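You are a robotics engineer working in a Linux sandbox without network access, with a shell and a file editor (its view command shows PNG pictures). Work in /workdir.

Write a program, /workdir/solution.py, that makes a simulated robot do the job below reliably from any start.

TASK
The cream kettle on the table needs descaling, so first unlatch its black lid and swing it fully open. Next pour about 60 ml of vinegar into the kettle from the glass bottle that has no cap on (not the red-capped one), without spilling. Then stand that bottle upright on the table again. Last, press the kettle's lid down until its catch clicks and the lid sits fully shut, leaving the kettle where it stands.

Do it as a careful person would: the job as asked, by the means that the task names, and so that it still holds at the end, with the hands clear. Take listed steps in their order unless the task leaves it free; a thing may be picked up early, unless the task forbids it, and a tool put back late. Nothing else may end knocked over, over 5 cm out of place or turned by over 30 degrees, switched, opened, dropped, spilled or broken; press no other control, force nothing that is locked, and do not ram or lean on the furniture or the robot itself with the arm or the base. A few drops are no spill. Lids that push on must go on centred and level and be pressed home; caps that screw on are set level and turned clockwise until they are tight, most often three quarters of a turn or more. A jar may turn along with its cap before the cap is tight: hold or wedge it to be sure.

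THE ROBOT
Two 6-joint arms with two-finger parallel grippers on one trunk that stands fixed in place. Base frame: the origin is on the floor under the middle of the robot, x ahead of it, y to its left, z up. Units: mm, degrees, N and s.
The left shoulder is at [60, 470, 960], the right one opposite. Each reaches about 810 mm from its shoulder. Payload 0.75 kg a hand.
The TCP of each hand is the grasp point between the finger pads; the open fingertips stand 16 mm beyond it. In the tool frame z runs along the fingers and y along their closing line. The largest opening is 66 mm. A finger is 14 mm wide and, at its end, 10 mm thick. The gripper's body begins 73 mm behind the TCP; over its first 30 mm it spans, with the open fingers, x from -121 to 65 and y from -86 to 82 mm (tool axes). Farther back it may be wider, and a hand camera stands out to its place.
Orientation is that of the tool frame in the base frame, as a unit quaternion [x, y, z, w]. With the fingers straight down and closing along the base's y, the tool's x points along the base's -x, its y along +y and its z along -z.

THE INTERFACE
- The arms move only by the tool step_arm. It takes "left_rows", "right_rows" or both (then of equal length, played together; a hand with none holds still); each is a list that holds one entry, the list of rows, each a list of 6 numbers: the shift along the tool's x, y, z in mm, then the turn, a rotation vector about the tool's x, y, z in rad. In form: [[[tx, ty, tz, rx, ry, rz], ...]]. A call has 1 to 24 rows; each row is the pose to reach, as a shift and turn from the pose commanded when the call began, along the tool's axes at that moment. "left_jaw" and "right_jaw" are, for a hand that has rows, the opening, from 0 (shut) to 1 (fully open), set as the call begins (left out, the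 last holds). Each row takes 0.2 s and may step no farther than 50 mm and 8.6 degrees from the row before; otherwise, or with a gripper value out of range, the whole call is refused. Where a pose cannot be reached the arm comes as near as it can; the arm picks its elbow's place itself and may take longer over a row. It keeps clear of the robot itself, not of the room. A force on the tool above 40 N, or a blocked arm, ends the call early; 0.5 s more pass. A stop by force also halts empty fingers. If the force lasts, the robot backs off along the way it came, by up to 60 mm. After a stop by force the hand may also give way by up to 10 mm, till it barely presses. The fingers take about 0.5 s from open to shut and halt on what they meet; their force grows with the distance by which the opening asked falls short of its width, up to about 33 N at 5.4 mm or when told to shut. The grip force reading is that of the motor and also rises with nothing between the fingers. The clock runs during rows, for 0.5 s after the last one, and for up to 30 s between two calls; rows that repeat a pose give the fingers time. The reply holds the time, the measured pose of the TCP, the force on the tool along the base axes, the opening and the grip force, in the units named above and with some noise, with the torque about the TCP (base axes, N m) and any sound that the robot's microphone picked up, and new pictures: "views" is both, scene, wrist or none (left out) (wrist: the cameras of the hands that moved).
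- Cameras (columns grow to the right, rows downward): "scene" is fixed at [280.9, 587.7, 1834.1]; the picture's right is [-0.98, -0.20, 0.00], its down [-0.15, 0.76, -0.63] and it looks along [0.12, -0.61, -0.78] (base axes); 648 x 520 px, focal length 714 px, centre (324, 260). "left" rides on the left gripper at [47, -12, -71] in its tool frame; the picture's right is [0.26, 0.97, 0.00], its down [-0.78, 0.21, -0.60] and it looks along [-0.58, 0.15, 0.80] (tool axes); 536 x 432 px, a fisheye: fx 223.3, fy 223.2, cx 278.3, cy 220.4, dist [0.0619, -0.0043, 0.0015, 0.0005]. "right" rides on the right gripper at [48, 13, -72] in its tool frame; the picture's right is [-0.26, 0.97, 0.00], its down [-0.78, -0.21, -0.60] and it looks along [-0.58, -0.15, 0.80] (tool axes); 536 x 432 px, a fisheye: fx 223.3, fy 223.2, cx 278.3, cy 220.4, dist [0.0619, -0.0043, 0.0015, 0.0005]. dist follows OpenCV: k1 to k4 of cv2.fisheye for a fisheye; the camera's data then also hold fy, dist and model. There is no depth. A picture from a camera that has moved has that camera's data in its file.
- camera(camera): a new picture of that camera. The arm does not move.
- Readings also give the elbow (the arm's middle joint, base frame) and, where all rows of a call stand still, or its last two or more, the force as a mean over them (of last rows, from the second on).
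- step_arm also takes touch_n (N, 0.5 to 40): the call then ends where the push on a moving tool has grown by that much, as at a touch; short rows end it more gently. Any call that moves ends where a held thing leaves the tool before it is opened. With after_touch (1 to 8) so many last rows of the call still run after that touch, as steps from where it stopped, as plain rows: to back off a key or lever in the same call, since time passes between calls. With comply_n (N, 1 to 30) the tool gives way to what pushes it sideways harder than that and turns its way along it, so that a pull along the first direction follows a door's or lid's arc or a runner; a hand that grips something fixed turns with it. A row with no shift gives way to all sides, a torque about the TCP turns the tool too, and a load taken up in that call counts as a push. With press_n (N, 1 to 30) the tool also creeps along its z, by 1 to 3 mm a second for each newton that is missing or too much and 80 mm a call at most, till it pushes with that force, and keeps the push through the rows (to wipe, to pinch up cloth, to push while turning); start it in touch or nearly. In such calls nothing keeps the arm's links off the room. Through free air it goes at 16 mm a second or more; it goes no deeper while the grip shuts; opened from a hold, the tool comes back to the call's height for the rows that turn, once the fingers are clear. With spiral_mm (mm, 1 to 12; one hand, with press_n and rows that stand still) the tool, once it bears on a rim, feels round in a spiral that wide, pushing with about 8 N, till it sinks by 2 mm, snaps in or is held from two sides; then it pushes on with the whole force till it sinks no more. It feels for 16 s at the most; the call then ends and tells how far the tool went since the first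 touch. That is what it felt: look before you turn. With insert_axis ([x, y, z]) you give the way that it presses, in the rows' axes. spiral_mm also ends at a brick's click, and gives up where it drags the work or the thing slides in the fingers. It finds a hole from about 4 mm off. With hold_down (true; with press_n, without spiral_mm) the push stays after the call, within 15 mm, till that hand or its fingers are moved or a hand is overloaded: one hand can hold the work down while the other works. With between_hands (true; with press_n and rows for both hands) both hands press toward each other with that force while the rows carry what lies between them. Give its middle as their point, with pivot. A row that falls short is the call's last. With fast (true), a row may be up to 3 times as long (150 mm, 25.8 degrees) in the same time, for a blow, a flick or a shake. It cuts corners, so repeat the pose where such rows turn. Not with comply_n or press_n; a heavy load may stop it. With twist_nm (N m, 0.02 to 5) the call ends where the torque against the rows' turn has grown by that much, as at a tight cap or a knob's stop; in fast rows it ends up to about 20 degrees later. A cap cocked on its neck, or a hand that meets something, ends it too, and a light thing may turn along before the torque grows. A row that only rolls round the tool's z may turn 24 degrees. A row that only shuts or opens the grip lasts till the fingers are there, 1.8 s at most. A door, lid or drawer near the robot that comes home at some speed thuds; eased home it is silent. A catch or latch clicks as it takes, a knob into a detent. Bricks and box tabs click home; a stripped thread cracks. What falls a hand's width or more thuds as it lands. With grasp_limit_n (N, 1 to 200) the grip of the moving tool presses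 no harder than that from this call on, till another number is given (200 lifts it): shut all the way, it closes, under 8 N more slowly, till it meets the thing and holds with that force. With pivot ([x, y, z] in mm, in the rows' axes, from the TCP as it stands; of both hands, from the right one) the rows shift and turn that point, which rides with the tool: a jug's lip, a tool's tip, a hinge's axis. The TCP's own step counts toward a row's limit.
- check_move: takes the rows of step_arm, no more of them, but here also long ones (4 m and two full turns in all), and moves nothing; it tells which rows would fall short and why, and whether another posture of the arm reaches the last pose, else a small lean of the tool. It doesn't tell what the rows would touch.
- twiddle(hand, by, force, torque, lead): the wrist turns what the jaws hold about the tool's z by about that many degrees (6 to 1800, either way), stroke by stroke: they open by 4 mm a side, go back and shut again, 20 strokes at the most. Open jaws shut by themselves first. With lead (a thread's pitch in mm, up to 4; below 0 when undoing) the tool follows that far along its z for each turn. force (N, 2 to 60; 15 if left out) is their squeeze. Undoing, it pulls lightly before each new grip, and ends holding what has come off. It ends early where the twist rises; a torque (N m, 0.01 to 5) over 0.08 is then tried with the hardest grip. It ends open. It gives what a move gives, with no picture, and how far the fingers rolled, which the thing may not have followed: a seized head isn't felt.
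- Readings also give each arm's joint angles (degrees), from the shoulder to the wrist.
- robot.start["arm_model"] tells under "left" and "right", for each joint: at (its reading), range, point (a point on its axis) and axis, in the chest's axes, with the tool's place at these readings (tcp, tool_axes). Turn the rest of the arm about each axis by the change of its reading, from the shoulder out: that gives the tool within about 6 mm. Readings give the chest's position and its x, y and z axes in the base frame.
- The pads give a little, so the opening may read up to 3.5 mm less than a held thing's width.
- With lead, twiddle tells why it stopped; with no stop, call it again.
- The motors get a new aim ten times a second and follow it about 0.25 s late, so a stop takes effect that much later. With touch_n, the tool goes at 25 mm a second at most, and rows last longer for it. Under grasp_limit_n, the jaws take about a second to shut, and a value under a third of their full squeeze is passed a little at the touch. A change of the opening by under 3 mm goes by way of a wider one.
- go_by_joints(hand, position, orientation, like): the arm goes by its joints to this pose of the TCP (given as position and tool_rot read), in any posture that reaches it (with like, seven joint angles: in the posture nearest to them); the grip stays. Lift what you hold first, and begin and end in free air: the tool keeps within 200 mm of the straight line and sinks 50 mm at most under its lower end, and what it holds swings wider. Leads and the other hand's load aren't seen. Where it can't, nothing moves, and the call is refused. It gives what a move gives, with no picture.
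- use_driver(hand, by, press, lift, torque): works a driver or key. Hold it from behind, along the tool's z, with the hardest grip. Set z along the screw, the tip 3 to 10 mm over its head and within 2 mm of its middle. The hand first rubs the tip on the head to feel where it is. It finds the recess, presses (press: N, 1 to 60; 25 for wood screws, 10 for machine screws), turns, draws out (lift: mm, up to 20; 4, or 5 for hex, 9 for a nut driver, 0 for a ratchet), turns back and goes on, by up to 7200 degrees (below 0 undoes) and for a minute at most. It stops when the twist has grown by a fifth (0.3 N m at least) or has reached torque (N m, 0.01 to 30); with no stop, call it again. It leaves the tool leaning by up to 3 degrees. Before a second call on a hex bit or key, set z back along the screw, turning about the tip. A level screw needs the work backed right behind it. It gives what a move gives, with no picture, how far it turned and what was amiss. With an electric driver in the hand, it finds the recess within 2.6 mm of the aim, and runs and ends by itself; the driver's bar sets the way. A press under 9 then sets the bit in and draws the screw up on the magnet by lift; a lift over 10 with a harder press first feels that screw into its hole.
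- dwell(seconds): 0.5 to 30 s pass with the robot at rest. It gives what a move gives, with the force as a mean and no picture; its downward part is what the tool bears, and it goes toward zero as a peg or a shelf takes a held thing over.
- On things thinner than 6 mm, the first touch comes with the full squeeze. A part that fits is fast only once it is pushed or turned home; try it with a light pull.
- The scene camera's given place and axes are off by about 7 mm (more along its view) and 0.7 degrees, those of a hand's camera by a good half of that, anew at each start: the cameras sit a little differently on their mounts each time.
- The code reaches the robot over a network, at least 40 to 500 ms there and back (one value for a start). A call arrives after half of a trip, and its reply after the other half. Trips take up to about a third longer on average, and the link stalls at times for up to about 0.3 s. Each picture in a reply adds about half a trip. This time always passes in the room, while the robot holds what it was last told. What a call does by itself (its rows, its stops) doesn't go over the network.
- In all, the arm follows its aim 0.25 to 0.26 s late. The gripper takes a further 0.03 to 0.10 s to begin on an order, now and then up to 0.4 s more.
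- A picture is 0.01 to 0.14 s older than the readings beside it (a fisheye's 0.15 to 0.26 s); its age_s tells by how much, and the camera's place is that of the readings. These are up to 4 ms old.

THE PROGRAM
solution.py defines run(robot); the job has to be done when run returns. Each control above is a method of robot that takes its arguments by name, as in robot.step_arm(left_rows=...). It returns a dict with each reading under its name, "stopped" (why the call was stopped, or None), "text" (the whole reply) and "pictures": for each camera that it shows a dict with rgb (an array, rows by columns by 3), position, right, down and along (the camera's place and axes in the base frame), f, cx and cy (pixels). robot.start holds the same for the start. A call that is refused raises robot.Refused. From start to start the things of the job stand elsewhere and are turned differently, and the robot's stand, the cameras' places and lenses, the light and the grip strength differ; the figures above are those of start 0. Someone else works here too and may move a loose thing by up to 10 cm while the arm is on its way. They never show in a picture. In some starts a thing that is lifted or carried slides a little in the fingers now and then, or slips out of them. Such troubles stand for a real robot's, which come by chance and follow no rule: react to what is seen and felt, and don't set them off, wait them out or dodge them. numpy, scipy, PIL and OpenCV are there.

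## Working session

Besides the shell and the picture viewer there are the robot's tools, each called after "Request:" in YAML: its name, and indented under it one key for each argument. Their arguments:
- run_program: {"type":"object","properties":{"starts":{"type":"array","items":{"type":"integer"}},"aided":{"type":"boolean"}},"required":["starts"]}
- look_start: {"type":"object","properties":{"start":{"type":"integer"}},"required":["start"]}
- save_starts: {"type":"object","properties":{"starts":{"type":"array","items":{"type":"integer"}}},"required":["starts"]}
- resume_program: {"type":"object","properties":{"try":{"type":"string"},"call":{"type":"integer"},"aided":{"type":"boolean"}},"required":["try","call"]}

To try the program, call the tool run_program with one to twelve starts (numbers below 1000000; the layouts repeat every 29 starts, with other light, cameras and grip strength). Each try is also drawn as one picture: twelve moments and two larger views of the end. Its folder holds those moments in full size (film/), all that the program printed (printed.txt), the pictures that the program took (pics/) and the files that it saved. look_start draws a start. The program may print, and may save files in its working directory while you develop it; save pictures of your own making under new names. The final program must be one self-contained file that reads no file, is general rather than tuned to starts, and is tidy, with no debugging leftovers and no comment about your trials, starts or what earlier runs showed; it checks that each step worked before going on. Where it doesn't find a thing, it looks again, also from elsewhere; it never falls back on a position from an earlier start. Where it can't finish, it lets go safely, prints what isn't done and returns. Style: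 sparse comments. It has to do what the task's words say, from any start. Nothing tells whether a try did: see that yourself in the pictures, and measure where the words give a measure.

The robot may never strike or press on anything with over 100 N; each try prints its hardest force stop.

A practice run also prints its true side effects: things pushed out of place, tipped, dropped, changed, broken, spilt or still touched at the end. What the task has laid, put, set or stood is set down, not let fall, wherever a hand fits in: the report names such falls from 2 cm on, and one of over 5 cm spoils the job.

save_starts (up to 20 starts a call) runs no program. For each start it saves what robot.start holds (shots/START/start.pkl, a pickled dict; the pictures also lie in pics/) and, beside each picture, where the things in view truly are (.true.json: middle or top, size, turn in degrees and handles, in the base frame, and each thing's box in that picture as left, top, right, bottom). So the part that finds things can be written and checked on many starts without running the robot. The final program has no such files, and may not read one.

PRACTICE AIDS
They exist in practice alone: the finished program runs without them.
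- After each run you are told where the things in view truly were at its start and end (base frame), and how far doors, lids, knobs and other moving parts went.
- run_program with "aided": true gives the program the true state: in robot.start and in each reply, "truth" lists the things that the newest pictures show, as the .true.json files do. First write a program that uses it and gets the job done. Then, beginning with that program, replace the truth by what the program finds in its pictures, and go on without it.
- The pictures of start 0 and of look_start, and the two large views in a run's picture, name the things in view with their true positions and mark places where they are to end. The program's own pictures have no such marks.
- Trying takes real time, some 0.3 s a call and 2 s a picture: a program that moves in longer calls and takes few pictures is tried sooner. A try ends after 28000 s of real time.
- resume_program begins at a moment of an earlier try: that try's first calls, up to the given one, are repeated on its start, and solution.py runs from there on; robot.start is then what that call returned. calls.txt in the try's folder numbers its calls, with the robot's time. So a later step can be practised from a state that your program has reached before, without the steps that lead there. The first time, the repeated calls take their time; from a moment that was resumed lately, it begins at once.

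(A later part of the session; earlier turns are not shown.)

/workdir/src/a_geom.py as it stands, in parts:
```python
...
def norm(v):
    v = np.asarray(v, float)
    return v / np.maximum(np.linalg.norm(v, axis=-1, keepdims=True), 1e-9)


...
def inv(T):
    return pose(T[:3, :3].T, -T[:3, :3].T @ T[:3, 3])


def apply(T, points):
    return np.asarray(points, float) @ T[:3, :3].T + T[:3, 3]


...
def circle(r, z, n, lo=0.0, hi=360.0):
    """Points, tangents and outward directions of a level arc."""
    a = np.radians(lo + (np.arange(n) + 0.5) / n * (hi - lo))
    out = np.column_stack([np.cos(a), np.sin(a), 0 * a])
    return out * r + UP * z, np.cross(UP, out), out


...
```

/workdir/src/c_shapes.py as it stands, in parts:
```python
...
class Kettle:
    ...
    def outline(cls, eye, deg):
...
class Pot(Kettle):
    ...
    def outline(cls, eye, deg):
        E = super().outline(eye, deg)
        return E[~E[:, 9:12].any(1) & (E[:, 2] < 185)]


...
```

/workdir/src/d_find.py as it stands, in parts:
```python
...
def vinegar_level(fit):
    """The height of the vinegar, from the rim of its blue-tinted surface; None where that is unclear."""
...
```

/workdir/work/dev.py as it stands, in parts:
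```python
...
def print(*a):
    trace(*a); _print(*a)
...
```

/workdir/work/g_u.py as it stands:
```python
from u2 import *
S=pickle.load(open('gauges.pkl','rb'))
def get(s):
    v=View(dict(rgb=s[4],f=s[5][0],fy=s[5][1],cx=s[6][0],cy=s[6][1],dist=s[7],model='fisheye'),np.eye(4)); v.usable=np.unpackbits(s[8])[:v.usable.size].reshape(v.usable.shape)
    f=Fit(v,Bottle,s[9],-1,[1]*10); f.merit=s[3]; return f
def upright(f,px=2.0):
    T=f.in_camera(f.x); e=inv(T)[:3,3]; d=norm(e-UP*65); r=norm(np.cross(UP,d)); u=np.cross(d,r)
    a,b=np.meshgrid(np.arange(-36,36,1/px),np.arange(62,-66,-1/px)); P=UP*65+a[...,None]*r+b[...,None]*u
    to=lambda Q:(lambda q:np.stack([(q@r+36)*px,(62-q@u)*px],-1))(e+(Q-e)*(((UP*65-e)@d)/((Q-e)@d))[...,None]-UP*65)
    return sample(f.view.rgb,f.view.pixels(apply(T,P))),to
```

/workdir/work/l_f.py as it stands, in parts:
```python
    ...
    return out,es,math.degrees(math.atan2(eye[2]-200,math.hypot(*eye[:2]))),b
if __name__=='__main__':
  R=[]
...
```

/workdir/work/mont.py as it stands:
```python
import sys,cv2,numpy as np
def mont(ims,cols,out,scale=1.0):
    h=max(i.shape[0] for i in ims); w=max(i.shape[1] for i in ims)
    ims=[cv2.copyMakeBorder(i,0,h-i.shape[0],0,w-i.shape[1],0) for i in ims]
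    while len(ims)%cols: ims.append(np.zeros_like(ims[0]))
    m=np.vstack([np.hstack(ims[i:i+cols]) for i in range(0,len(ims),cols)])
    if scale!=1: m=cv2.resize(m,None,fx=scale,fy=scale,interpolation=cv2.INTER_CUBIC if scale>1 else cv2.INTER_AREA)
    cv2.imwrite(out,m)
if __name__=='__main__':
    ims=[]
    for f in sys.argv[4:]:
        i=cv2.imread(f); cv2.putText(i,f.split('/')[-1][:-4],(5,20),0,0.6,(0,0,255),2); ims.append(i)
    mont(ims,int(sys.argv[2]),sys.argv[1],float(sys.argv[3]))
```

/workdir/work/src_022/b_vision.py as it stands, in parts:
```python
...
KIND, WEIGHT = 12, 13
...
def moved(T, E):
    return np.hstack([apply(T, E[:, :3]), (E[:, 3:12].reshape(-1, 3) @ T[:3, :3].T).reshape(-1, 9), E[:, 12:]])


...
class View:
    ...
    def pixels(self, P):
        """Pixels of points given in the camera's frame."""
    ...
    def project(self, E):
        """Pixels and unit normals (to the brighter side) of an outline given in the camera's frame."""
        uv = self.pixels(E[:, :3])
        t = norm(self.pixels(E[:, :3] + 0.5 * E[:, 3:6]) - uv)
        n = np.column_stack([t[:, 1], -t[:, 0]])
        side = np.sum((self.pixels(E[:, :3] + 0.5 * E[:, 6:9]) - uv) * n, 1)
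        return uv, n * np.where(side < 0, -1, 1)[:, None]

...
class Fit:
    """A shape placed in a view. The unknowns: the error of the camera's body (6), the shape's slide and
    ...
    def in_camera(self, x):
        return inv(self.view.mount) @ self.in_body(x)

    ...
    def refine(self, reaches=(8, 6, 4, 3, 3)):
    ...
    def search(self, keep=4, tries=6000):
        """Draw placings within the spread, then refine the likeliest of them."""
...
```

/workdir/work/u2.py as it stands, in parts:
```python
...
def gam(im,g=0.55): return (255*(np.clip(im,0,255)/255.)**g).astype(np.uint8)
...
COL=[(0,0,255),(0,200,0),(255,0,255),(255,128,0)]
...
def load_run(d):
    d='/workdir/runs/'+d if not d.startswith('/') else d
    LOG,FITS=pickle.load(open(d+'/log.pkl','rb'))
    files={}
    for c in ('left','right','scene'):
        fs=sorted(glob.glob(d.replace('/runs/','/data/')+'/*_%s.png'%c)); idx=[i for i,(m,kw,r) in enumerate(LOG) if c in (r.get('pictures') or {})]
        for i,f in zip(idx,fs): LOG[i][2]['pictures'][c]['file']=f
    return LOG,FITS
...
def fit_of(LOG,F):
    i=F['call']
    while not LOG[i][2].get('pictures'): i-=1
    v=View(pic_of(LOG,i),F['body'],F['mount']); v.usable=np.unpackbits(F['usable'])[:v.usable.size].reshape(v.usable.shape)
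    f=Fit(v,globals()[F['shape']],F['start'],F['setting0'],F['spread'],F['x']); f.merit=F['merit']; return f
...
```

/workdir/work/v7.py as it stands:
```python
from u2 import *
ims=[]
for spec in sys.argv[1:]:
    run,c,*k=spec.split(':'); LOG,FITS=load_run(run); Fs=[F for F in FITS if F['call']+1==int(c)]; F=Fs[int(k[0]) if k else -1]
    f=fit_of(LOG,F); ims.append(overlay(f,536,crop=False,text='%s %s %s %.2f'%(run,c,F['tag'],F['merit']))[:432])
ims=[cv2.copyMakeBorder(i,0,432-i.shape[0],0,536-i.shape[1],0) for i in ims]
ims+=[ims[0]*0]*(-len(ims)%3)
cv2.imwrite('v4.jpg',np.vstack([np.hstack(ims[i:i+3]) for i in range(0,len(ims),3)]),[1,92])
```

```bash
cd /workdir/work; grep -n "gauge Bottle" ../runs/030_start122/trace.txt | cut -c1-140; python3 v7.py 030_start122:108 030_start122:188 030_start122:221; cat v6.py g_v.py g_t.py | head -70
```

```text
87:#72 245s FIT gauge Bottle merit 0.67 share 0.68 support 54 x [  5.5  13.1 -24.6  -4.9   0.9  -0.   -0.   -0.    0.    0. ] setting 80.1 l
144:#108 356s FIT gauge Bottle merit 0.61 share 0.63 support 50 x [  8.8  15.  -31.8  -5.7   0.2  -0.   -0.   -0.    0.    0. ] setting 78.8
250:#188 560s FIT gauge Bottle merit 0.47 share 0.47 support 37 x [ 8.5 20.5 -1.5  0.8 -0.6  0.  -0.  -0.  -0.   0. ] setting 78.9 lid 81.8 
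298:#221 666s FIT gauge Bottle merit 0.68 share 0.71 support 54 x [ 10.5  13.1 -29.7  -4.8   0.7   0.   -0.   -0.    0.    0. ] setting 43.5
304:#223 666s FIT gauge Bottle merit 0.66 share 0.68 support 52 x [ 10.6  12.7 -30.1  -4.5   0.8   0.   -0.   -0.    0.    0. ] setting 43.7
from u2 import *
run=sys.argv[1]; a,b=int(sys.argv[2]),int(sys.argv[3]); size=int(sys.argv[4]) if len(sys.argv)>4 else 500
LOG,FITS=load_run(run); ims=[]
for F in FITS:
    if a<=F['call']+1<=b:
        im=overlay(fit_of(LOG,F),size,pad=45,text='%d %s %.2f %.1f'%(F['call']+1,F['tag'],F['merit'],F['setting0']+F['x'][9]))
        ims.append(cv2.copyMakeBorder(im,0,size-im.shape[0],0,size-im.shape[1],0))
n=1600//size; ims+=[ims[0]*0]*(-len(ims)%n)
cv2.imwrite('v4.jpg',np.vstack([np.hstack(ims[i:i+n]) for i in range(0,len(ims),n)]),[1,92])
from g_u import *
ims=[]
for i,s in list(enumerate(S))[int(sys.argv[1]):int(sys.argv[2])]:
    f=get(s); im,to=upright(f); rgb=cv2.GaussianBlur(im,(0,0),1.5)+12; b=np.log(rgb[...,1:].mean(2)/rgb[...,0]); b=b-np.median(b)
    a=np.ascontiguousarray(gam(im[...,::-1],0.8)); c=cv2.applyColorMap(np.clip(128+b*900,0,255).astype(np.uint8),cv2.COLORMAP_JET)
    cv2.putText(a,'%d %s %.0f'%(i,s[0][1:],s[2]),(2,12),0,0.45,(0,0,255),1,cv2.LINE_AA); ims.append(np.vstack([a,c]))
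n=13; ims+=[ims[0]*0]*(-len(ims)%n); cv2.imwrite('v4.jpg',np.vstack([np.hstack(ims[i:i+n]) for i in range(0,len(ims),n)]),[1,92])
from g_u import *
last=None
for i,s in enumerate(S):
    fit=get(s); view, T, levels = fit.view, fit.in_camera(fit.x), np.arange(25, 100, 0.5)
    rgb, near = cv2.GaussianBlur(view.rgb, (0, 0), 0.8) + 12, bearing(inv(T)[:3, 3]); B=np.log(rgb[..., 1:].mean(2) / rgb[..., 0])
    arcs = [circle(Bottle.bore, 0, 15, a - 45, a + 45)[0] + levels[:, None, None] * UP for a in (near, near + 180)]
    blue = np.array([sample(B, view.pixels(apply(T, arc))) for arc in arcs])
    im,_=upright(fit); r=cv2.GaussianBlur(im,(0,0),1.5)+12; m=np.median(np.log(r[...,1:].mean(2)/r[...,0]))
    if s[0]!=last: print('\n',s[0],end=': '); last=s[0]
    print('%d[%.0f %.0f %.0f]'%(i,1000*np.percentile(blue,95),1000*m,1000*np.median(B[view.usable>0])),end=' ')
```

View /workdir/work/v4.jpg

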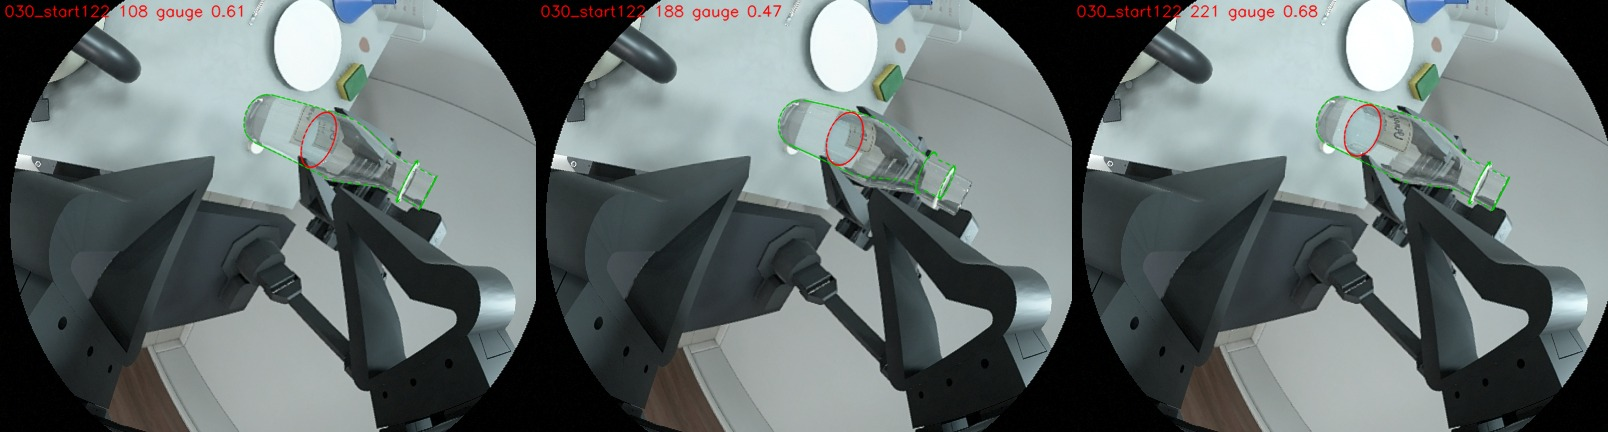

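```bash
cd /workdir/work; cat > t_g2.py <<'E'
from u2 import *
import multiprocessing as mp
def trace(*a,**k): pass
import u2; u2.trace=trace
def one(run):
    LOG,FITS=load_run(run); out=[]
    for F in FITS:
        if F['tag']!='gauge': continue
        f=fit_of(LOG,F); v=f.view; B=F['start']
        old=Fit(v,Bottle,B,-1,F['spread'],F['x']).refine((3,))
        t=time.time()
        wide=Fit(v,Bottle,B,-1,[18,18,18,4,4,0,0,0,0,0]).search(10,20000); t=time.time()-t
        best=max([wide]+[Fit(v,Bottle,B,-1,[18,18,18,4,4,0,0,0,0,0],[a,b,c]+[0]*7).search(4,4000) for a,b,c in [(0,0,25),(0,0,-25),(20,0,0),(-20,0,0),(0,20,0),(0,-20,0)]],key=merit)
        L=lambda f: vinegar_level(f) or -1
        out.append('%s:%d old %.2f sup %.0f L %.1f x %s | wide %.2f sup %.0f L %.1f | best %.2f sup %.0f L %.1f x %s %.1fs'%(run,F['call']+1,old.merit,old.support,L(old),old.x[:5].round(),wide.merit,wide.support,L(wide),best.merit,best.support,L(best),best.x[:5].round(),t))
    return out
runs=[r for r in sorted(os.listdir('/workdir/runs')) if r>='021' and os.path.exists('/workdir/runs/'+r+'/log.pkl')]
with mp.Pool(2) as p:
    for o in p.imap(one,runs):
        for l in o: print(l,flush=True)
E
export OMP_NUM_THREADS=1 OPENBLAS_NUM_THREADS=1; time python3 t_g2.py > o1.txt; sed 's/  */ /g; s/start//' o1.txt | cut -c1-150
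```

```text
021_12:66 old 0.62 sup 49 L 80.2 x [-10. 15. -5. 1. 3.] | wide 0.61 sup 48 L 79.4 | best 0.62 sup 49 L 79.2 x [-9. 18. -5. -0. 4.] 2.0s
021_12:96 old 0.63 sup 50 L 79.2 x [-8. 15. 6. 0. 3.] | wide 0.63 sup 49 L 79.0 | best 0.64 sup 51 L 79.1 x [-8. 15. 6. 0. 3.] 2.2s
021_12:124 old 0.63 sup 50 L 57.6 x [-8. 14. 4. 0. 3.] | wide 0.62 sup 49 L 57.2 | best 0.62 sup 49 L 57.1 x [-7. 16. 4. -1. 3.] 1.8s
021_12:155 old 0.63 sup 50 L 53.6 x [-7. 15. 4. -1. 2.] | wide 0.63 sup 50 L 53.6 | best 0.64 sup 51 L 53.8 x [-7. 15. 5. -1. 2.] 1.7s
021_13:75 old 0.63 sup 50 L 80.1 x [ -4. -12. 6. 1. 4.] | wide 0.63 sup 50 L 80.1 | best 0.64 sup 50 L 80.1 x [ -4. -13. 6. 1. 4.] 2.1s
021_13:105 old 0.58 sup 46 L 73.5 x [ 0. -11. 18. -1. 3.] | wide 0.58 sup 46 L 73.5 | best 0.60 sup 47 L 73.6 x [ 0. -11. 18. -1. 3.] 1.7s
021_13:135 old 0.60 sup 47 L 56.0 x [ -1. -11. 11. -1. 4.] | wide 0.61 sup 48 L 56.0 | best 0.62 sup 48 L 56.0 x [ -1. -11. 11. -1. 4.] 2.2s
021_14:69 old 0.63 sup 50 L 82.6 x [ 8. -3. -7. -4. -1.] | wide 0.65 sup 51 L 82.7 | best 0.65 sup 51 L 82.6 x [ 8. -3. -7. -5. -1.] 1.5s
021_14:98 old 0.66 sup 52 L 76.1 x [ 9. -4. -4. -5. -1.] | wide 0.65 sup 52 L 76.1 | best 0.66 sup 52 L 76.1 x [ 9. -4. -4. -5. -1.] 1.6s
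021_14:123 old 0.65 sup 52 L 59.6 x [ 9. -4. -5. -5. -1.] | wide 0.65 sup 51 L 59.6 | best 0.67 sup 52 L 59.6 x [ 9. -4. -5. -5. -1.] 1.8s
021_14:149 old 0.63 sup 50 L 54.8 x [ 8. -5. -4. -5. -2.] | wide 0.63 sup 50 L 54.8 | best 0.64 sup 50 L 54.8 x [ 8. -5. -3. -5. -2.] 1.8s
021_14:157 old 0.66 sup 52 L 54.8 x [ 7. -4. -10. -4. -1.] | wide 0.65 sup 52 L 54.8 | best 0.67 sup 53 L 54.8 x [ 7. -4. -10. -4. -1.] 1.9s
021_14:165 old 0.64 sup 50 L 55.1 x [ 7. -4. -4. -5. -1.] | wide 0.64 sup 51 L 55.1 | best 0.64 sup 51 L 55.1 x [ 7. -4. -4. -5. -1.] 1.7s
021_14:173 old 0.61 sup 48 L 54.9 x [ 6. -4. -6. -4. -2.] | wide 0.63 sup 49 L 54.9 | best 0.64 sup 50 L 54.9 x [ 5. -4. -6. -4. -2.] 1.5s
021_14:201 old 0.62 sup 49 L -1.0 x [ 6. -5. -6. -4. -2.] | wide 0.63 sup 50 L -1.0 | best 0.63 sup 50 L -1.0 x [ 6. -5. -6. -4. -2.] 1.3s
021_14:229 old 0.64 sup 51 L -1.0 x [ 8. -4. -7. -5. -1.] | wide 0.65 sup 51 L -1.0 | best 0.65 sup 51 L -1.0 x [ 8. -4. -7. -5. -1.] 1.5s
021_14:256 old 0.63 sup 50 L -1.0 x [ 7. -4. -7. -4. -1.] | wide 0.64 sup 50 L -1.0 | best 0.64 sup 50 L -1.0 x [ 8. -4. -7. -4. -1.] 1.4s
021_14:287 old 0.60 sup 48 L -1.0 x [10. -3. -9. -4. -2.] | wide 0.60 sup 48 L -1.0 | best 0.61 sup 48 L -1.0 x [10. -3. -9. -4. -2.] 1.4s
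021_14:318 old 0.64 sup 51 L -1.0 x [ 9. -5. -10. -4. -1.] | wide 0.64 sup 51 L -1.0 | best 0.64 sup 51 L -1.0 x [ 9. -5. -10. -4. -1.] 1.7s
021_8:64 old 0.55 sup 44 L 80.0 x [ 1. -5. 1. 4. -3.] | wide 0.52 sup 43 L 66.8 | best 0.56 sup 45 L 80.0 x [ 1. -5. 1. 4. -3.] 1.3s
021_8:92 old 0.58 sup 45 L 80.7 x [ 6. -9. -3. 2. -2.] | wide 0.57 sup 44 L 80.6 | best 0.59 sup 46 L 80.7 x [ 6. -9. -3. 2. -2.] 1.6s
021_8:163 old 0.58 sup 47 L 67.1 x [ 1. -3. 2. 4. -4.] | wide 0.58 sup 47 L 67.0 | best 0.58 sup 47 L 67.0 x [ 1. -4. 2. 4. -4.] 2.1s
021_8:191 old 0.62 sup 49 L 55.7 x [-0. 3. -6. 3. -4.] | wide 0.62 sup 49 L 55.6 | best 0.62 sup 49 L 55.6 x [-1. 3. -6. 4. -4.] 1.8s
022_13:24 old 0.59 sup 47 L 79.3 x [ -8. -16. 8. 3. 2.] | wide 0.61 sup 48 L 79.4 | best 0.62 sup 49 L 79.3 x [ -9. -16. 8. 3. 2.] 2.0s
022_13:38 old 0.38 sup 32 L -1.0 x [ 3. -8. 20. 6. -3.] | wide 0.43 sup 36 L 51.9 | best 0.46 sup 40 L 52.7 x [ 0. -11. 39. 11. -7.] 1.9s
022_13:42 old 0.40 sup 32 L 24.2 x [23. -4. 2. 3. 4.] | wide 0.43 sup 35 L -1.0 | best 0.44 sup 37 L 40.7 x [36. 14. 53. 5. -2.] 1.5s
022_13:46 old 0.44 sup 35 L 23.8 x [17. -2. -7. 2. 6.] | wide 0.44 sup 35 L 55.9 | best 0.44 sup 35 L 55.9 x [ 8. -6. 32. 6. -2.] 1.3s
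023_14:68 old 0.67 sup 52 L 82.7 x [ 7. -1. -16. -2. -2.] | wide 0.67 sup 52 L 82.8 | best 0.67 sup 52 L 82.7 x [ 7. -1. -17. -2. -2.] 1.5s
023_14:97 old 0.63 sup 50 L 77.7 x [ 7. -2. -12. -3. -3.] | wide 0.63 sup 49 L 77.7 | best 0.63 sup 50 L 77.7 x [ 7. -2. -12. -3. -3.] 1.6s
023_14:124 old 0.60 sup 48 L 54.0 x [ 9. -0. -12. -2. -3.] | wide 0.60 sup 48 L 53.9 | best 0.61 sup 48 L 53.8 x [ 11. 0. -12. -2. -4.] 1.6s
023_15:109 old 0.64 sup 52 L 81.7 x [-8. -0. 16. -3. 6.] | wide 0.65 sup 52 L 81.9 | best 0.68 sup 54 L 81.8 x [-8. 0. 16. -3. 6.] 1.9s
023_15:141 old 0.64 sup 51 L 77.3 x [-7. -0. 17. -4. 6.] | wide 0.68 sup 53 L 77.4 | best 0.68 sup 53 L 77.4 x [-7. 0. 17. -4. 6.] 2.0s
023_15:171 old 0.64 sup 50 L 56.5 x [-9. -2. 14. -4. 6.] | wide 0.67 sup 53 L 56.7 | best 0.67 sup 53 L 56.7 x [-9. -1. 14. -4. 6.] 2.0s
023_16:68 old 0.60 sup 47 L 79.7 x [ -6. -12. 3. 1. -3.] | wide 0.56 sup 44 L 80.0 | best 0.60 sup 47 L 79.6 x [ -6. -12. 3. 1. -3.] 1.6s
023_16:97 old 0.60 sup 48 L 76.4 x [ -5. -14. 5. 1. -3.] | wide 0.57 sup 45 L 76.4 | best 0.60 sup 48 L 76.3 x [ -5. -14. 4. 2. -3.] 1.9s
023_16:126 old 0.58 sup 46 L 56.2 x [ -6. -16. 4. 2. -2.] | wide 0.60 sup 47 L 56.1 | best 0.60 sup 47 L 56.0 x [ -6. -16. 3. 2. -3.] 1.9s
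023_16:154 old 0.60 sup 47 L 51.9 x [ -6. -16. 3. 2. -2.] | wide 0.61 sup 48 L 51.8 | best 0.61 sup 48 L 51.9 x [ -6. -16. 3. 2. -3.] 1.8s
023_17:67 old 0.67 sup 52 L 81.4 x [-11. -1. -6. -1. -4.] | wide 0.67 sup 52 L 81.4 | best 0.68 sup 53 L 81.5 x [-11. -1. -6. -1. -4.] 1.9s
023_17:94 old 0.65 sup 52 L 68.0 x [-10. -2. 1. -2. -5.] | wide 0.66 sup 52 L 68.1 | best 0.67 sup 53 L 68.0 x [-10. -3. 0. -1. -5.] 1.7s
023_17:117 old 0.66 sup 52 L 57.2 x [-10. -3. 1. -1. -5.] | wide 0.67 sup 53 L 57.1 | best 0.68 sup 53 L 57.1 x [-10. -3. 1. -1. -5.] 1.7s
023_18:75 old 0.66 sup 52 L 81.5 x [ 15. -7. -19. 2. -1.] | wide 0.68 sup 52 L 81.8 | best 0.68 sup 53 L 81.8 x [ 15. -7. -19. 2. -1.] 1.6s
023_18:107 old 0.58 sup 46 L 67.5 x [ -4. -4. -16. 4. 0.] | wide 0.57 sup 46 L 60.3 | best 0.58 sup 46 L 67.5 x [ -4. -4. -16. 4. 0.] 1.8s
023_18:177 old 0.58 sup 47 L 65.7 x [ -3. -1. -13. 7. -1.] | wide 0.59 sup 47 L 65.7 | best 0.60 sup 48 L 65.7 x [ -3. -1. -13. 7. -1.] 1.6s
023_18:204 old 0.62 sup 49 L 55.7 x [ 17. -2. -12. 3. -1.] | wide 0.62 sup 49 L 55.7 | best 0.64 sup 50 L 55.8 x [ 16. -2. -13. 3. -2.] 1.6s
023_19:66 old 0.68 sup 56 L 79.1 x [ -6. -18. 13. 6. 4.] | wide 0.69 sup 56 L 79.1 | best 0.70 sup 57 L 79.1 x [ -7. -18. 13. 6. 4.] 2.0s
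023_19:95 old 0.64 sup 53 L 78.1 x [ -6. -17. 7. 6. 4.] | wide 0.66 sup 54 L 78.1 | best 0.66 sup 54 L 78.2 x [ -6. -17. 7. 6. 4.] 1.9s
023_19:122 old 0.63 sup 52 L 54.1 x [ -7. -18. 10. 7. 3.] | wide 0.65 sup 53 L 54.0 | best 0.65 sup 53 L 54.1 x [ -8. -18. 10. 7. 3.] 1.5s
024_16:70 old 0.57 sup 45 L 80.9 x [ -8. -15. 0. 2. -2.] | wide 0.59 sup 46 L 79.6 | best 0.60 sup 47 L 79.5 x [ -5. -13. 3. 1. -2.] 2.3s
024_16:101 old 0.58 sup 46 L 72.9 x [ -5. -16. 3. 2. -2.] | wide 0.58 sup 46 L 72.9 | best 0.59 sup 47 L 72.8 x [ -4. -14. 5. 1. -2.] 1.8s
024_16:129 old 0.60 sup 47 L 58.8 x [ -4. -16. 3. 2. -2.] | wide 0.61 sup 48 L 58.9 | best 0.61 sup 48 L 58.6 x [ -4. -15. 4. 2. -2.] 1.5s
024_16:157 old 0.60 sup 48 L 55.9 x [ -5. -16. 3. 2. -2.] | wide 0.62 sup 49 L 55.9 | best 0.63 sup 50 L 56.0 x [ -6. -16. 3. 2. -2.] 1.3s
024_20:73 old 0.67 sup 52 L 79.7 x [ 4. -13. -12. -1. -3.] | wide 0.68 sup 53 L 79.8 | best 0.69 sup 54 L 79.7 x [ 4. -14. -13. -1. -3.] 1.7s
024_20:100 old 0.67 sup 52 L 54.8 x [ 6. -14. -7. -1. -3.] | wide 0.68 sup 53 L 54.7 | best 0.68 sup 53 L 54.8 x [ 6. -14. -7. -1. -3.] 1.5s
024_21:65 old 0.57 sup 45 L 80.8 x [-6. 15. -6. 2. 2.] | wide 0.57 sup 45 L 80.7 | best 0.57 sup 45 L 77.2 x [-2. 19. -5. 2. 1.] 1.4s
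024_21:93 old 0.55 sup 44 L 64.7 x [-4. 15. -3. 1. 1.] | wide 0.56 sup 44 L 64.6 | best 0.57 sup 45 L 64.6 x [-4. 15. -3. 1. 1.] 1.6s
024_21:119 old 0.57 sup 45 L 55.2 x [-6. 12. -3. 2. 1.] | wide 0.54 sup 44 L 55.6 | best 0.58 sup 45 L 55.2 x [-7. 12. -3. 2. 1.] 1.6s
024_22:71 old 0.65 sup 52 L 81.5 x [6. 2. 6. 4. 4.] | wide 0.66 sup 52 L 81.4 | best 0.67 sup 53 L 81.3 x [8. 2. 7. 5. 5.] 1.4s
024_22:99 old 0.65 sup 51 L 78.9 x [8. 0. 8. 4. 4.] | wide 0.67 sup 53 L 78.8 | best 0.67 sup 53 L 78.8 x [9. 0. 8. 4. 4.] 1.5s
024_22:125 old 0.64 sup 50 L 56.1 x [8. 0. 8. 4. 4.] | wide 0.67 sup 53 L 56.2 | best 0.67 sup 53 L 56.2 x [8. 0. 8. 4. 4.] 1.8s
024_23:159 old 0.59 sup 47 L 81.3 x [-11. -7. 12. -1. 4.] | wide 0.59 sup 47 L 81.3 | best 0.60 sup 47 L 81.3 x [-11. -7. 12. -1. 4.] 1.7s
024_23:188 old 0.57 sup 45 L 78.7 x [-10. -9. 18. -1. 3.] | wide 0.57 sup 45 L 78.7 | best 0.57 sup 45 L 78.8 x [-10. -9. 19. -1. 3.] 1.7s
024_23:215 old 0.53 sup 42 L 57.5 x [-12. -13. 14. 1. 1.] | wide 0.49 sup 39 L 57.2 | best 0.53 sup 42 L 57.5 x [-12. -13. 14. 1. 1.] 1.4s
024_23:246 old 0.52 sup 41 L 52.0 x [-11. -11. 15. -1. 3.] | wide 0.54 sup 43 L 52.1 | best 0.54 sup 43 L 52.1 x [-11. -10. 16. -1. 3.] 1.4s
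024_24:66 old 0.62 sup 49 L 81.5 x [-12. 6. -6. -4. 1.] | wide 0.63 sup 50 L 81.6 | best 0.63 sup 50 L 81.6 x [-12. 6. -6. -4. 1.] 1.7s
024_24:102 old 0.59 sup 47 L 69.0 x [-9. 7. -2. -4. 1.] | wide 0.59 sup 46 L 69.0 | best 0.61 sup 48 L 69.0 x [-9. 6. -2. -4. 1.] 1.7s
024_25:63 old 0.65 sup 51 L 80.6 x [ -1. 25. -16. -0. 1.] | wide 0.64 sup 50 L 80.6 | best 0.66 sup 51 L 80.6 x [ -1. 25. -16. -0. 1.] 1.3s
024_25:130 old 0.58 sup 47 L 69.1 x [ 10. 10. -24. -3. 0.] | wide 0.59 sup 46 L 69.1 | best 0.60 sup 47 L 69.1 x [ 10. 10. -24. -3. 0.] 1.4s
024_25:157 old 0.52 sup 42 L 54.9 x [ 10. 11. -26. -3. 2.] | wide 0.53 sup 42 L 54.4 | best 0.55 sup 44 L 54.4 x [ 10. 12. -26. -4. 2.] 1.0s
024_26:67 old 0.65 sup 52 L 80.3 x [-13. 17. -2. 1. 1.] | wide 0.66 sup 52 L 80.2 | best 0.68 sup 53 L 80.7 x [-14. 16. -2. 1. 0.] 1.4s
024_28:65 old 0.59 sup 47 L 76.8 x [ 4. -8. 7. 1. -3.] | wide 0.64 sup 50 L 80.6 | best 0.65 sup 51 L 80.5 x [ 5. -10. 7. -1. -4.] 1.3s
024_28:67 old 0.61 sup 47 L 80.7 x [ 4. -10. 6. -1. -3.] | wide 0.62 sup 48 L 80.7 | best 0.62 sup 48 L 80.7 x [ 4. -10. 6. -1. -3.] 1.7s
024_28:97 old 0.62 sup 49 L 70.3 x [ 3. -11. 12. -1. -4.] | wide 0.63 sup 49 L 70.4 | best 0.64 sup 50 L 70.4 x [ 3. -11. 12. -1. -4.] 2.0s
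024_28:123 old 0.63 sup 49 L 55.5 x [ 3. -9. 15. -1. -4.] | wide 0.63 sup 49 L 55.7 | best 0.63 sup 49 L 55.8 x [ 2. -9. 15. -2. -4.] 1.9s
025_10:76 old 0.54 sup 42 L 80.3 x [-10. -7. 9. 0. 2.] | wide 0.54 sup 43 L 80.3 | best 0.55 sup 43 L 80.2 x [-10. -6. 9. -0. 2.] 1.5s
025_10:115 old 0.52 sup 41 L 61.7 x [-10. -3. 6. 0. 3.] | wide 0.53 sup 41 L 61.7 | best 0.54 sup 42 L 61.9 x [-9. -2. 7. -1. 3.] 1.9s
025_10:138 old 0.55 sup 43 L 54.5 x [-10. -4. 6. 0. 3.] | wide 0.55 sup 43 L 54.7 | best 0.56 sup 44 L 54.5 x [-10. -4. 6. 0. 3.] 1.8s
025_15:118 old 0.66 sup 52 L 81.5 x [-9. 0. 16. -3. 6.] | wide 0.67 sup 52 L 81.8 | best 0.68 sup 53 L 81.8 x [-9. 1. 16. -3. 6.] 2.2s
025_15:152 old 0.66 sup 53 L 73.8 x [-10. -3. 15. -3. 6.] | wide 0.67 sup 53 L 73.9 | best 0.67 sup 53 L 73.9 x [-10. -2. 15. -3. 6.] 1.9s
025_15:182 old 0.67 sup 53 L 59.2 x [-8. -1. 15. -3. 6.] | wide 0.68 sup 54 L 59.5 | best 0.70 sup 55 L 59.5 x [-7. -0. 15. -3. 6.] 1.7s
025_15:213 old 0.67 sup 53 L 51.5 x [-10. -2. 17. -3. 6.] | wide 0.67 sup 53 L 52.0 | best 0.69 sup 54 L 51.7 x [-10. -2. 18. -3. 6.] 1.1s
025_23:123 old 0.60 sup 47 L 84.8 x [-14. -10. 9. 0. 3.] | wide 0.60 sup 47 L 84.9 | best 0.60 sup 47 L 84.8 x [-14. -10. 9. 0. 3.] 1.9s
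025_23:127 old 0.56 sup 44 L 80.3 x [-12. -5. 10. -2. 4.] | wide 0.57 sup 45 L 80.3 | best 0.57 sup 45 L 80.3 x [-13. -5. 10. -2. 4.] 1.7s
025_23:164 old 0.56 sup 45 L 76.4 x [-10. -8. 18. -2. 3.] | wide 0.58 sup 45 L 76.3 | best 0.58 sup 45 L 76.3 x [-10. -8. 19. -2. 3.] 1.8s
025_23:239 old 0.57 sup 46 L 74.9 x [-9. -5. 16. -2. 3.] | wide 0.59 sup 47 L 75.7 | best 0.60 sup 48 L 75.7 x [-10. -6. 16. -2. 4.] 1.2s
025_23:317 old 0.60 sup 47 L 62.7 x [-10. -9. 17. -2. 3.] | wide 0.60 sup 47 L 62.7 | best 0.60 sup 47 L 62.7 x [-10. -8. 18. -2. 3.] 1.3s
025_23:389 old 0.55 sup 43 L 59.5 x [-12. -7. 2. -1. 4.] | wide 0.52 sup 41 L 59.6 | best 0.55 sup 43 L 59.5 x [-12. -7. 2. -1. 4.] 1.4s
025_23:416 old 0.55 sup 43 L 50.5 x [-11. -5. 7. -2. 3.] | wide 0.56 sup 44 L 50.5 | best 0.57 sup 45 L 50.5 x [-11. -5. 7. -1. 3.] 1.7s
025_24:73 old 0.63 sup 50 L 81.7 x [-12. 6. -6. -4. 1.] | wide 0.63 sup 50 L 81.7 | best 0.63 sup 50 L 81.7 x [-12. 6. -6. -4. 1.] 1.6s
025_24:106 old 0.62 sup 48 L 63.6 x [-10. 6. -3. -4. 1.] | wide 0.62 sup 48 L 63.6 | best 0.62 sup 48 L 63.7 x [-9. 6. -3. -4. 1.] 1.8s
025_24:136 old 0.61 sup 48 L 54.2 x [-10. 5. -3. -3. 1.] | wide 0.61 sup 48 L 54.1 | best 0.63 sup 49 L 54.2 x [-10. 5. -3. -3. 1.] 1.9s
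025_25:66 old 0.61 sup 49 L 79.7 x [ 11. 9. -30. -3. 2.] | wide 0.63 sup 50 L 79.6 | best 0.63 sup 50 L 79.6 x [ 11. 9. -30. -3. 2.] 1.9s
025_25:95 old 0.58 sup 47 L 57.9 x [ 10. 10. -28. -2. 2.] | wide 0.60 sup 48 L 57.4 | best 0.60 sup 48 L 57.3 x [ 10. 10. -28. -3. 2.] 1.5s
025_25:123 old 0.56 sup 45 L 54.7 x [ 10. 12. -25. -3. 1.] | wide 0.59 sup 47 L 54.2 | best 0.59 sup 47 L 54.2 x [ 11. 13. -25. -3. 1.] 1.6s
025_26:69 old 0.60 sup 47 L 80.5 x [-14. 17. -5. 0. 1.] | wide 0.61 sup 48 L 80.5 | best 0.63 sup 51 L 74.2 x [-8. 22. -4. 2. -2.] 1.7s
025_26:99 old 0.66 sup 54 L 71.6 x [-12. 15. 1. 0. 1.] | wide 0.66 sup 53 L 71.7 | best 0.66 sup 53 L 71.7 x [-12. 15. 1. 0. 1.] 1.4s
025_26:129 old 0.62 sup 49 L 54.6 x [ -7. 1. -10. -1. 2.] | wide 0.64 sup 50 L 54.6 | best 0.64 sup 50 L 54.6 x [ -7. 1. -10. -1. 2.] 1.0s
025_27:72 old 0.61 sup 49 L 80.5 x [ 8. 8. -29. -2. 4.] | wide 0.61 sup 48 L 80.2 | best 0.61 sup 49 L 80.2 x [ 8. 8. -29. -3. 5.] 1.7s
025_27:99 old 0.58 sup 46 L 55.0 x [ 10. 8. -26. -3. 3.] | wide 0.59 sup 47 L 54.8 | best 0.60 sup 48 L 54.7 x [ 10. 8. -26. -3. 3.] 1.5s
028_39:79 old 0.64 sup 47 L 79.4 x [-5. -6. -1. 2. 2.] | wide 0.63 sup 46 L 79.5 | best 0.64 sup 47 L 79.4 x [-5. -6. -1. 2. 2.] 1.7s
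028_39:165 old 0.64 sup 50 L 69.2 x [-3. -7. 7. 1. 2.] | wide 0.64 sup 50 L 69.2 | best 0.65 sup 51 L 69.2 x [-2. -7. 7. 1. 2.] 1.6s
028_39:198 old 0.64 sup 50 L 52.2 x [-1. -4. 6. 0. 2.] | wide 0.62 sup 48 L 52.2 | best 0.65 sup 51 L 52.2 x [-1. -4. 6. 0. 2.] 1.5s
028_44:80 old 0.60 sup 47 L 77.0 x [-8. 2. 13. -2. 2.] | wide 0.63 sup 49 L 81.2 | best 0.64 sup 50 L 77.0 x [-7. 3. 13. -3. 3.] 1.4s
028_44:84 old 0.51 sup 40 L 77.7 x [-15. 8. 4. -1. 5.] | wide 0.53 sup 42 L 77.7 | best 0.57 sup 45 L 81.1 x [-15. 8. 5. -4. 5.] 1.6s
028_44:119 old 0.51 sup 41 L 66.9 x [-15. 9. 1. -2. 5.] | wide 0.56 sup 44 L 70.0 | best 0.58 sup 46 L 70.6 x [-16. 8. 2. -4. 5.] 1.5s
028_44:152 old 0.54 sup 43 L 48.9 x [-13. 9. 1. -1. 5.] | wide 0.58 sup 46 L 54.3 | best 0.58 sup 46 L 54.2 x [-14. 5. 1. -3. 5.] 1.1s
028_52:82 old 0.64 sup 52 L 81.7 x [-14. -10. 10. -0. 4.] | wide 0.65 sup 52 L 81.7 | best 0.65 sup 52 L 81.7 x [-14. -10. 10. -0. 4.] 1.6s
028_52:116 old 0.66 sup 52 L 74.1 x [-9. -7. 16. -1. 4.] | wide 0.67 sup 53 L 74.3 | best 0.68 sup 53 L 74.3 x [-10. -7. 16. -1. 4.] 1.3s
028_52:145 old 0.62 sup 49 L 57.0 x [-11. -10. 14. -0. 3.] | wide 0.64 sup 50 L 57.1 | best 0.66 sup 52 L 56.8 x [-10. -8. 15. -1. 3.] 1.2s
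028_56:81 old 0.67 sup 54 L 80.1 x [ 7. 13. -30. -2. 3.] | wide 0.68 sup 54 L 79.9 | best 0.68 sup 54 L 79.9 x [ 7. 14. -30. -2. 4.] 1.6s
028_56:112 old 0.63 sup 50 L 50.5 x [ 6. 13. -26. -3. 4.] | wide 0.62 sup 49 L 50.3 | best 0.66 sup 52 L 48.8 x [ 8. 13. -26. -3. 4.] 1.5s
029_30:88 old 0.61 sup 49 L 79.6 x [-16. 6. 6. 2. -0.] | wide 0.61 sup 48 L 79.6 | best 0.61 sup 48 L 79.6 x [-16. 6. 6. 2. -0.] 1.2s
029_30:123 old 0.59 sup 47 L 80.2 x [-14. 5. 18. 1. -0.] | wide 0.59 sup 47 L 80.2 | best 0.60 sup 48 L 80.3 x [-14. 5. 18. 1. -0.] 1.5s
029_30:153 old 0.60 sup 48 L 65.0 x [-14. 7. 17. 1. -0.] | wide 0.60 sup 48 L 65.1 | best 0.61 sup 48 L 65.1 x [-14. 7. 18. 1. -0.] 1.1s
029_30:182 old 0.61 sup 48 L 55.3 x [-14. 6. 16. 1. 0.] | wide 0.60 sup 47 L 51.3 | best 0.62 sup 49 L 51.2 x [-13. 9. 17. 2. -1.] 1.1s
029_31:93 old 0.57 sup 45 L 80.8 x [ 1. 1. -8. -1. 0.] | wide 0.67 sup 52 L 80.8 | best 0.69 sup 54 L 80.8 x [ 1. -6. -11. 3. -1.] 1.5s
029_31:132 old 0.61 sup 48 L 76.4 x [ 3. 2. 2. -1. -1.] | wide 0.60 sup 47 L 76.4 | best 0.60 sup 48 L 76.8 x [ 3. -4. -1. 3. -1.] 1.5s
029_31:166 old 0.65 sup 51 L 57.8 x [ 0. -4. -3. 3. -1.] | wide 0.65 sup 51 L 57.7 | best 0.65 sup 51 L 57.7 x [ 0. -4. -3. 3. -1.] 1.1s
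029_31:247 old 0.63 sup 50 L 58.5 x [ 2. -3. -3. 2. -1.] | wide 0.63 sup 49 L 58.5 | best 0.63 sup 50 L 58.5 x [ 3. -3. -4. 3. -1.] 1.2s
029_31:280 old 0.59 sup 46 L 56.6 x [ 4. -5. -1. 2. -1.] | wide 0.60 sup 47 L 56.6 | best 0.61 sup 48 L 56.5 x [ 4. -5. -2. 2. -1.] 1.3s
029_33:85 old 0.60 sup 48 L 79.9 x [ 10. -6. -21. -6. -6.] | wide 0.52 sup 41 L -1.0 | best 0.60 sup 47 L 79.7 x [ 10. -6. -21. -6. -6.] 1.4s
029_33:117 old 0.58 sup 47 L 80.1 x [11. -3. -8. -7. -6.] | wide 0.59 sup 46 L 80.0 | best 0.60 sup 47 L 79.9 x [11. -3. -8. -7. -6.] 1.3s
029_33:145 old 0.58 sup 47 L 59.3 x [12. -3. -9. -6. -7.] | wide 0.59 sup 48 L 59.3 | best 0.59 sup 48 L 59.3 x [12. -3. -9. -6. -7.] 1.3s
029_33:173 old 0.56 sup 45 L 53.2 x [ 10. -4. -10. -6. -6.] | wide 0.57 sup 45 L 53.6 | best 0.57 sup 45 L 53.7 x [ 10. -3. -10. -7. -6.] 1.4s
029_34:103 old 0.59 sup 47 L 79.6 x [12. -2. 10. 4. -2.] | wide 0.61 sup 49 L 79.4 | best 0.62 sup 50 L -1.0 x [ 9. -8. 3. 6. -3.] 1.4s
030_116:75 old 0.64 sup 51 L 81.4 x [-5. -3. 1. 0. -1.] | wide 0.64 sup 50 L 81.3 | best 0.65 sup 51 L 81.4 x [-5. -3. 1. 0. -1.] 1.6s
030_116:107 old 0.60 sup 46 L 75.7 x [-4. -3. 6. -2. 1.] | wide 0.61 sup 48 L 75.7 | best 0.62 sup 48 L 75.7 x [-4. -3. 6. -2. 1.] 2.0s
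030_116:137 old 0.61 sup 48 L 56.8 x [-2. -2. 5. -1. 0.] | wide 0.61 sup 48 L 56.9 | best 0.62 sup 49 L 56.8 x [-1. -2. 5. -1. 0.] 1.1s
030_119:77 old 0.62 sup 49 L 81.3 x [ 4. -8. -3. -0. 4.] | wide 0.62 sup 49 L 81.3 | best 0.64 sup 50 L 81.3 x [ 4. -8. -3. -0. 5.] 1.3s
030_119:107 old 0.62 sup 49 L 75.9 x [ 5. -9. 1. -0. 4.] | wide 0.62 sup 49 L 76.0 | best 0.63 sup 50 L 76.0 x [ 6. -8. 1. -0. 4.] 1.3s
030_119:135 old 0.60 sup 47 L 58.9 x [ 5. -8. 2. -0. 4.] | wide 0.61 sup 48 L 58.9 | best 0.61 sup 48 L 58.9 x [ 5. -9. 1. -0. 4.] 1.3s
030_119:164 old 0.60 sup 47 L 53.1 x [ 6. -8. -2. -0. 3.] | wide 0.60 sup 47 L 53.0 | best 0.61 sup 48 L 53.0 x [ 6. -8. -2. -0. 3.] 1.4s
030_121:74 old 0.61 sup 48 L 79.6 x [ 2. -12. -5. 4. 1.] | wide 0.62 sup 49 L 79.5 | best 0.62 sup 49 L 79.5 x [ 2. -12. -6. 5. 1.] 1.3s
030_121:109 old 0.63 sup 50 L 80.6 x [ 4. -13. -3. 5. 1.] | wide 0.63 sup 50 L 80.6 | best 0.64 sup 51 L 80.7 x [ 4. -13. -3. 5. 1.] 1.6s
030_121:140 old 0.58 sup 46 L 68.1 x [ 4. -12. -2. 5. -0.] | wide 0.59 sup 47 L 68.1 | best 0.59 sup 47 L 68.1 x [ 4. -13. -2. 5. 0.] 1.5s
030_121:173 old 0.60 sup 48 L 54.3 x [ 4. -13. -2. 5. 1.] | wide 0.61 sup 48 L 54.3 | best 0.61 sup 48 L 54.3 x [ 5. -13. -2. 5. 1.] 2.0s
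030_122:72 old 0.66 sup 53 L 80.1 x [ 5. 13. -24. -5. 1.] | wide 0.67 sup 53 L 79.9 | best 0.70 sup 55 L 79.9 x [ 5. 14. -24. -5. 1.] 1.3s
030_122:108 old 0.61 sup 50 L 78.9 x [ 9. 15. -32. -6. 0.] | wide 0.62 sup 49 L 78.7 | best 0.63 sup 50 L 78.7 x [ 9. 15. -32. -6. 0.] 1.6s
030_122:188 old 0.44 sup 35 L 79.1 x [ 9. 20. -1. 1. -0.] | wide 0.63 sup 49 L 65.5 | best 0.65 sup 50 L 65.5 x [ 13. 15. -20. -4. -0.] 1.5s
030_122:221 old 0.67 sup 53 L 43.6 x [ 11. 13. -30. -5. 1.] | wide 0.70 sup 55 L 43.5 | best 0.71 sup 55 L 43.4 x [ 10. 13. -30. -5. 1.] 1.3s
030_122:223 old 0.67 sup 54 L 43.5 x [ 11. 13. -30. -5. 1.] | wide 0.70 sup 55 L 43.3 | best 0.71 sup 55 L 43.4 x [ 10. 13. -30. -5. 1.] 1.3s
030_123:74 old 0.63 sup 51 L 80.9 x [ -0. -14. 6. 5. -0.] | wide 0.63 sup 51 L 80.9 | best 0.64 sup 51 L 80.9 x [ -0. -15. 5. 5. -0.] 1.5s
030_123:106 old 0.62 sup 50 L 81.5 x [ 2. -15. 9. 4. 2.] | wide 0.63 sup 51 L 81.4 | best 0.63 sup 50 L 80.4 x [ 2. -13. 9. 3. 2.] 1.4s
030_123:136 old 0.58 sup 47 L 62.5 x [ 2. -15. 9. 4. 2.] | wide 0.58 sup 47 L 62.3 | best 0.60 sup 48 L 62.5 x [ 2. -15. 9. 4. 1.] 1.4s
030_123:166 old 0.57 sup 47 L 56.4 x [ 2. -14. 9. 4. 2.] | wide 0.59 sup 47 L 56.6 | best 0.59 sup 48 L 56.4 x [ 2. -15. 9. 4. 2.] 1.5s
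030_124:87 old 0.49 sup 38 L 80.0 x [ 6. 3. -4. 1. 0.] | wide 0.52 sup 41 L 80.2 | best 0.53 sup 41 L 80.2 x [ 3. -2. -7. 4. -1.] 1.3s
030_124:176 old 0.50 sup 41 L 80.6 x [ 3. -2. -7. 4. -3.] | wide 0.51 sup 41 L 80.4 | best 0.51 sup 42 L 80.5 x [ 2. -2. -7. 4. -3.] 1.7s
030_124:204 old 0.51 sup 42 L 69.8 x [ 5. -2. -1. 4. -5.] | wide 0.54 sup 43 L 69.6 | best 0.54 sup 44 L 69.6 x [ 5. -2. -2. 4. -5.] 1.5s
030_124:377 old 0.49 sup 38 L 58.2 x [ 7. 3. 4. -0. -1.] | wide 0.54 sup 42 L 57.7 | best 0.54 sup 43 L 57.7 x [ 4. -2. 1. 3. -3.] 1.3s
030_124:404 old 0.53 sup 43 L 52.5 x [ 4. -2. 1. 3. -4.] | wide 0.55 sup 45 L 52.5 | best 0.55 sup 45 L 52.5 x [ 4. -2. 1. 3. -4.] 1.2s
030_125:81 old 0.63 sup 50 L 80.8 x [ 18. -9. -13. 3. -0.] | wide 0.66 sup 51 L 80.8 | best 0.66 sup 51 L 80.8 x [ 19. -9. -13. 3. -0.] 1.7s
030_125:111 old 0.61 sup 49 L 72.4 x [ 15. -10. -26. 5. -0.] | wide 0.63 sup 50 L 72.3 | best 0.63 sup 50 L 72.3 x [ 16. -10. -26. 5. -1.] 1.7s
030_125:140 old 0.63 sup 51 L 54.1 x [ 17. -10. -27. 5. -1.] | wide 0.64 sup 51 L 54.1 | best 0.65 sup 51 L 54.1 x [ 17. -10. -27. 5. -1.] 1.2s
030_127:72 old 0.63 sup 49 L 81.1 x [ 4. -2. -6. 2. 3.] | wide 0.63 sup 49 L 81.2 | best 0.63 sup 50 L 81.2 x [ 3. -2. -6. 2. 3.] 1.4s
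030_127:104 old 0.59 sup 47 L 80.7 x [ 3. -2. 3. 1. 3.] | wide 0.60 sup 47 L 80.6 | best 0.61 sup 48 L 80.6 x [ 3. -2. 3. 1. 3.] 1.1s
030_127:136 old 0.63 sup 50 L 62.0 x [ 2. -1. -6. 1. 3.] | wide 0.64 sup 50 L 62.0 | best 0.64 sup 50 L 62.0 x [ 2. -1. -6. 2. 4.] 1.1s
030_127:166 old 0.59 sup 47 L 58.3 x [ 5. -2. -0. 1. 3.] | wide 0.61 sup 48 L 58.4 | best 0.61 sup 48 L 58.4 x [ 5. -2. -0. 1. 3.] 1.3s
030_127:197 old 0.61 sup 48 L 54.0 x [ 4. -1. -1. 1. 3.] | wide 0.62 sup 48 L 54.1 | best 0.62 sup 48 L 54.0 x [ 4. -1. -1. 1. 3.] 1.3s
real	6m8.771s
user	10m31.685s
sys	0m14.581s
```

```bash
cd /workdir/work; cat g_u.py; cat > t_g3.py <<'E'
from u2 import *
import u2
def trace(*a,**k): pass
u2.trace=trace
def upright(f,sc=2.6):
    T=f.in_camera(f.x); v=f.view; eye=inv(T)[:3,3]; a=v.pixels(apply(T,[[0,0,0],[0,0,183]])); d=norm(a[0]-a[1]); n=np.array([d[1],-d[0]]); c=a.mean(0)
    M=np.array([[n[0]/sc,d[0]/sc,0],[n[1]/sc,d[1]/sc,0]]); M[:,2]=c-M[:,:2]@[130,290]
    return M
def draw(f,M,text):
    im=cv2.warpAffine(gam(f.view.rgb[:,:,::-1],0.9),M,(260,580),flags=cv2.WARP_INVERSE_MAP|cv2.INTER_CUBIC)
    if text:
        L=vinegar_level(f); g=copy.copy(f); g.setting0=L or -1
        E=moved(g.in_camera(g.x),g.outline()); uv,n=f.view.project(E); Mi=cv2.invertAffineTransform(M)
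        for p,k in zip(uv@Mi[:,:2].T+Mi[:,2],E[:,KIND]): cv2.circle(im,tuple((p*16).astype(int)),16,COL[int(k)],-1,cv2.LINE_AA,4)
        cv2.putText(im,'%s %.2f %.1f'%(text,f.merit,L or -1),(2,14),0,0.5,(0,0,255),1,cv2.LINE_AA)
    return im
if __name__=='__main__':
  ims=[]
  for spec in sys.argv[1:]:
    run,c=spec.split(':'); LOG,FITS=load_run(run); F=[F for F in FITS if F['call']+1==int(c) and F['tag']=='gauge'][0]
    f=fit_of(LOG,F); v=f.view; B=F['start']; S=[18,18,18,4,4,0,0,0,0,0]
    fs=[Fit(v,Bottle,B,-1,S,F['x']).refine((3,)),Fit(v,Bottle,B,-1,S).search(10,20000)]+[Fit(v,Bottle,B,-1,S,[a,b,c]+[0]*7).search(4,4000) for a,b,c in [(0,0,25),(0,0,-25),(20,0,0),(-20,0,0),(0,20,0),(0,-20,0)]]
    fs.sort(key=lambda f:-f.merit); L=[vinegar_level(f) or -1 for f in fs]; k=next((i for i in range(8) if abs(L[i]-L[0])>2.5),7)
    M=upright(fs[0]); ims+=[draw(fs[0],M,''),draw(fs[0],M,spec[:3]+spec[9:]),draw(fs[k],M,'alt')]
  ims+=[ims[0]*0]*(-len(ims)%6); cv2.imwrite('v4.jpg',np.vstack([np.hstack(ims[i:i+6]) for i in range(0,len(ims),6)]),[1,92])
E
python3 t_g3.py 028_start44:80 028_start44:152 029_start30:182 021_start8:64 023_start18:107 025_start26:69
```

```text
from u2 import *
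S=pickle.load(open('gauges.pkl','rb'))
def get(s):
    v=View(dict(rgb=s[4],f=s[5][0],fy=s[5][1],cx=s[6][0],cy=s[6][1],dist=s[7],model='fisheye'),np.eye(4)); v.usable=np.unpackbits(s[8])[:v.usable.size].reshape(v.usable.shape)
    f=Fit(v,Bottle,s[9],-1,[1]*10); f.merit=s[3]; return f
def upright(f,px=2.0):
    T=f.in_camera(f.x); e=inv(T)[:3,3]; d=norm(e-UP*65); r=norm(np.cross(UP,d)); u=np.cross(d,r)
    a,b=np.meshgrid(np.arange(-36,36,1/px),np.arange(62,-66,-1/px)); P=UP*65+a[...,None]*r+b[...,None]*u
    to=lambda Q:(lambda q:np.stack([(q@r+36)*px,(62-q@u)*px],-1))(e+(Q-e)*(((UP*65-e)@d)/((Q-e)@d))[...,None]-UP*65)
    return sample(f.view.rgb,f.view.pixels(apply(T,P))),to
```

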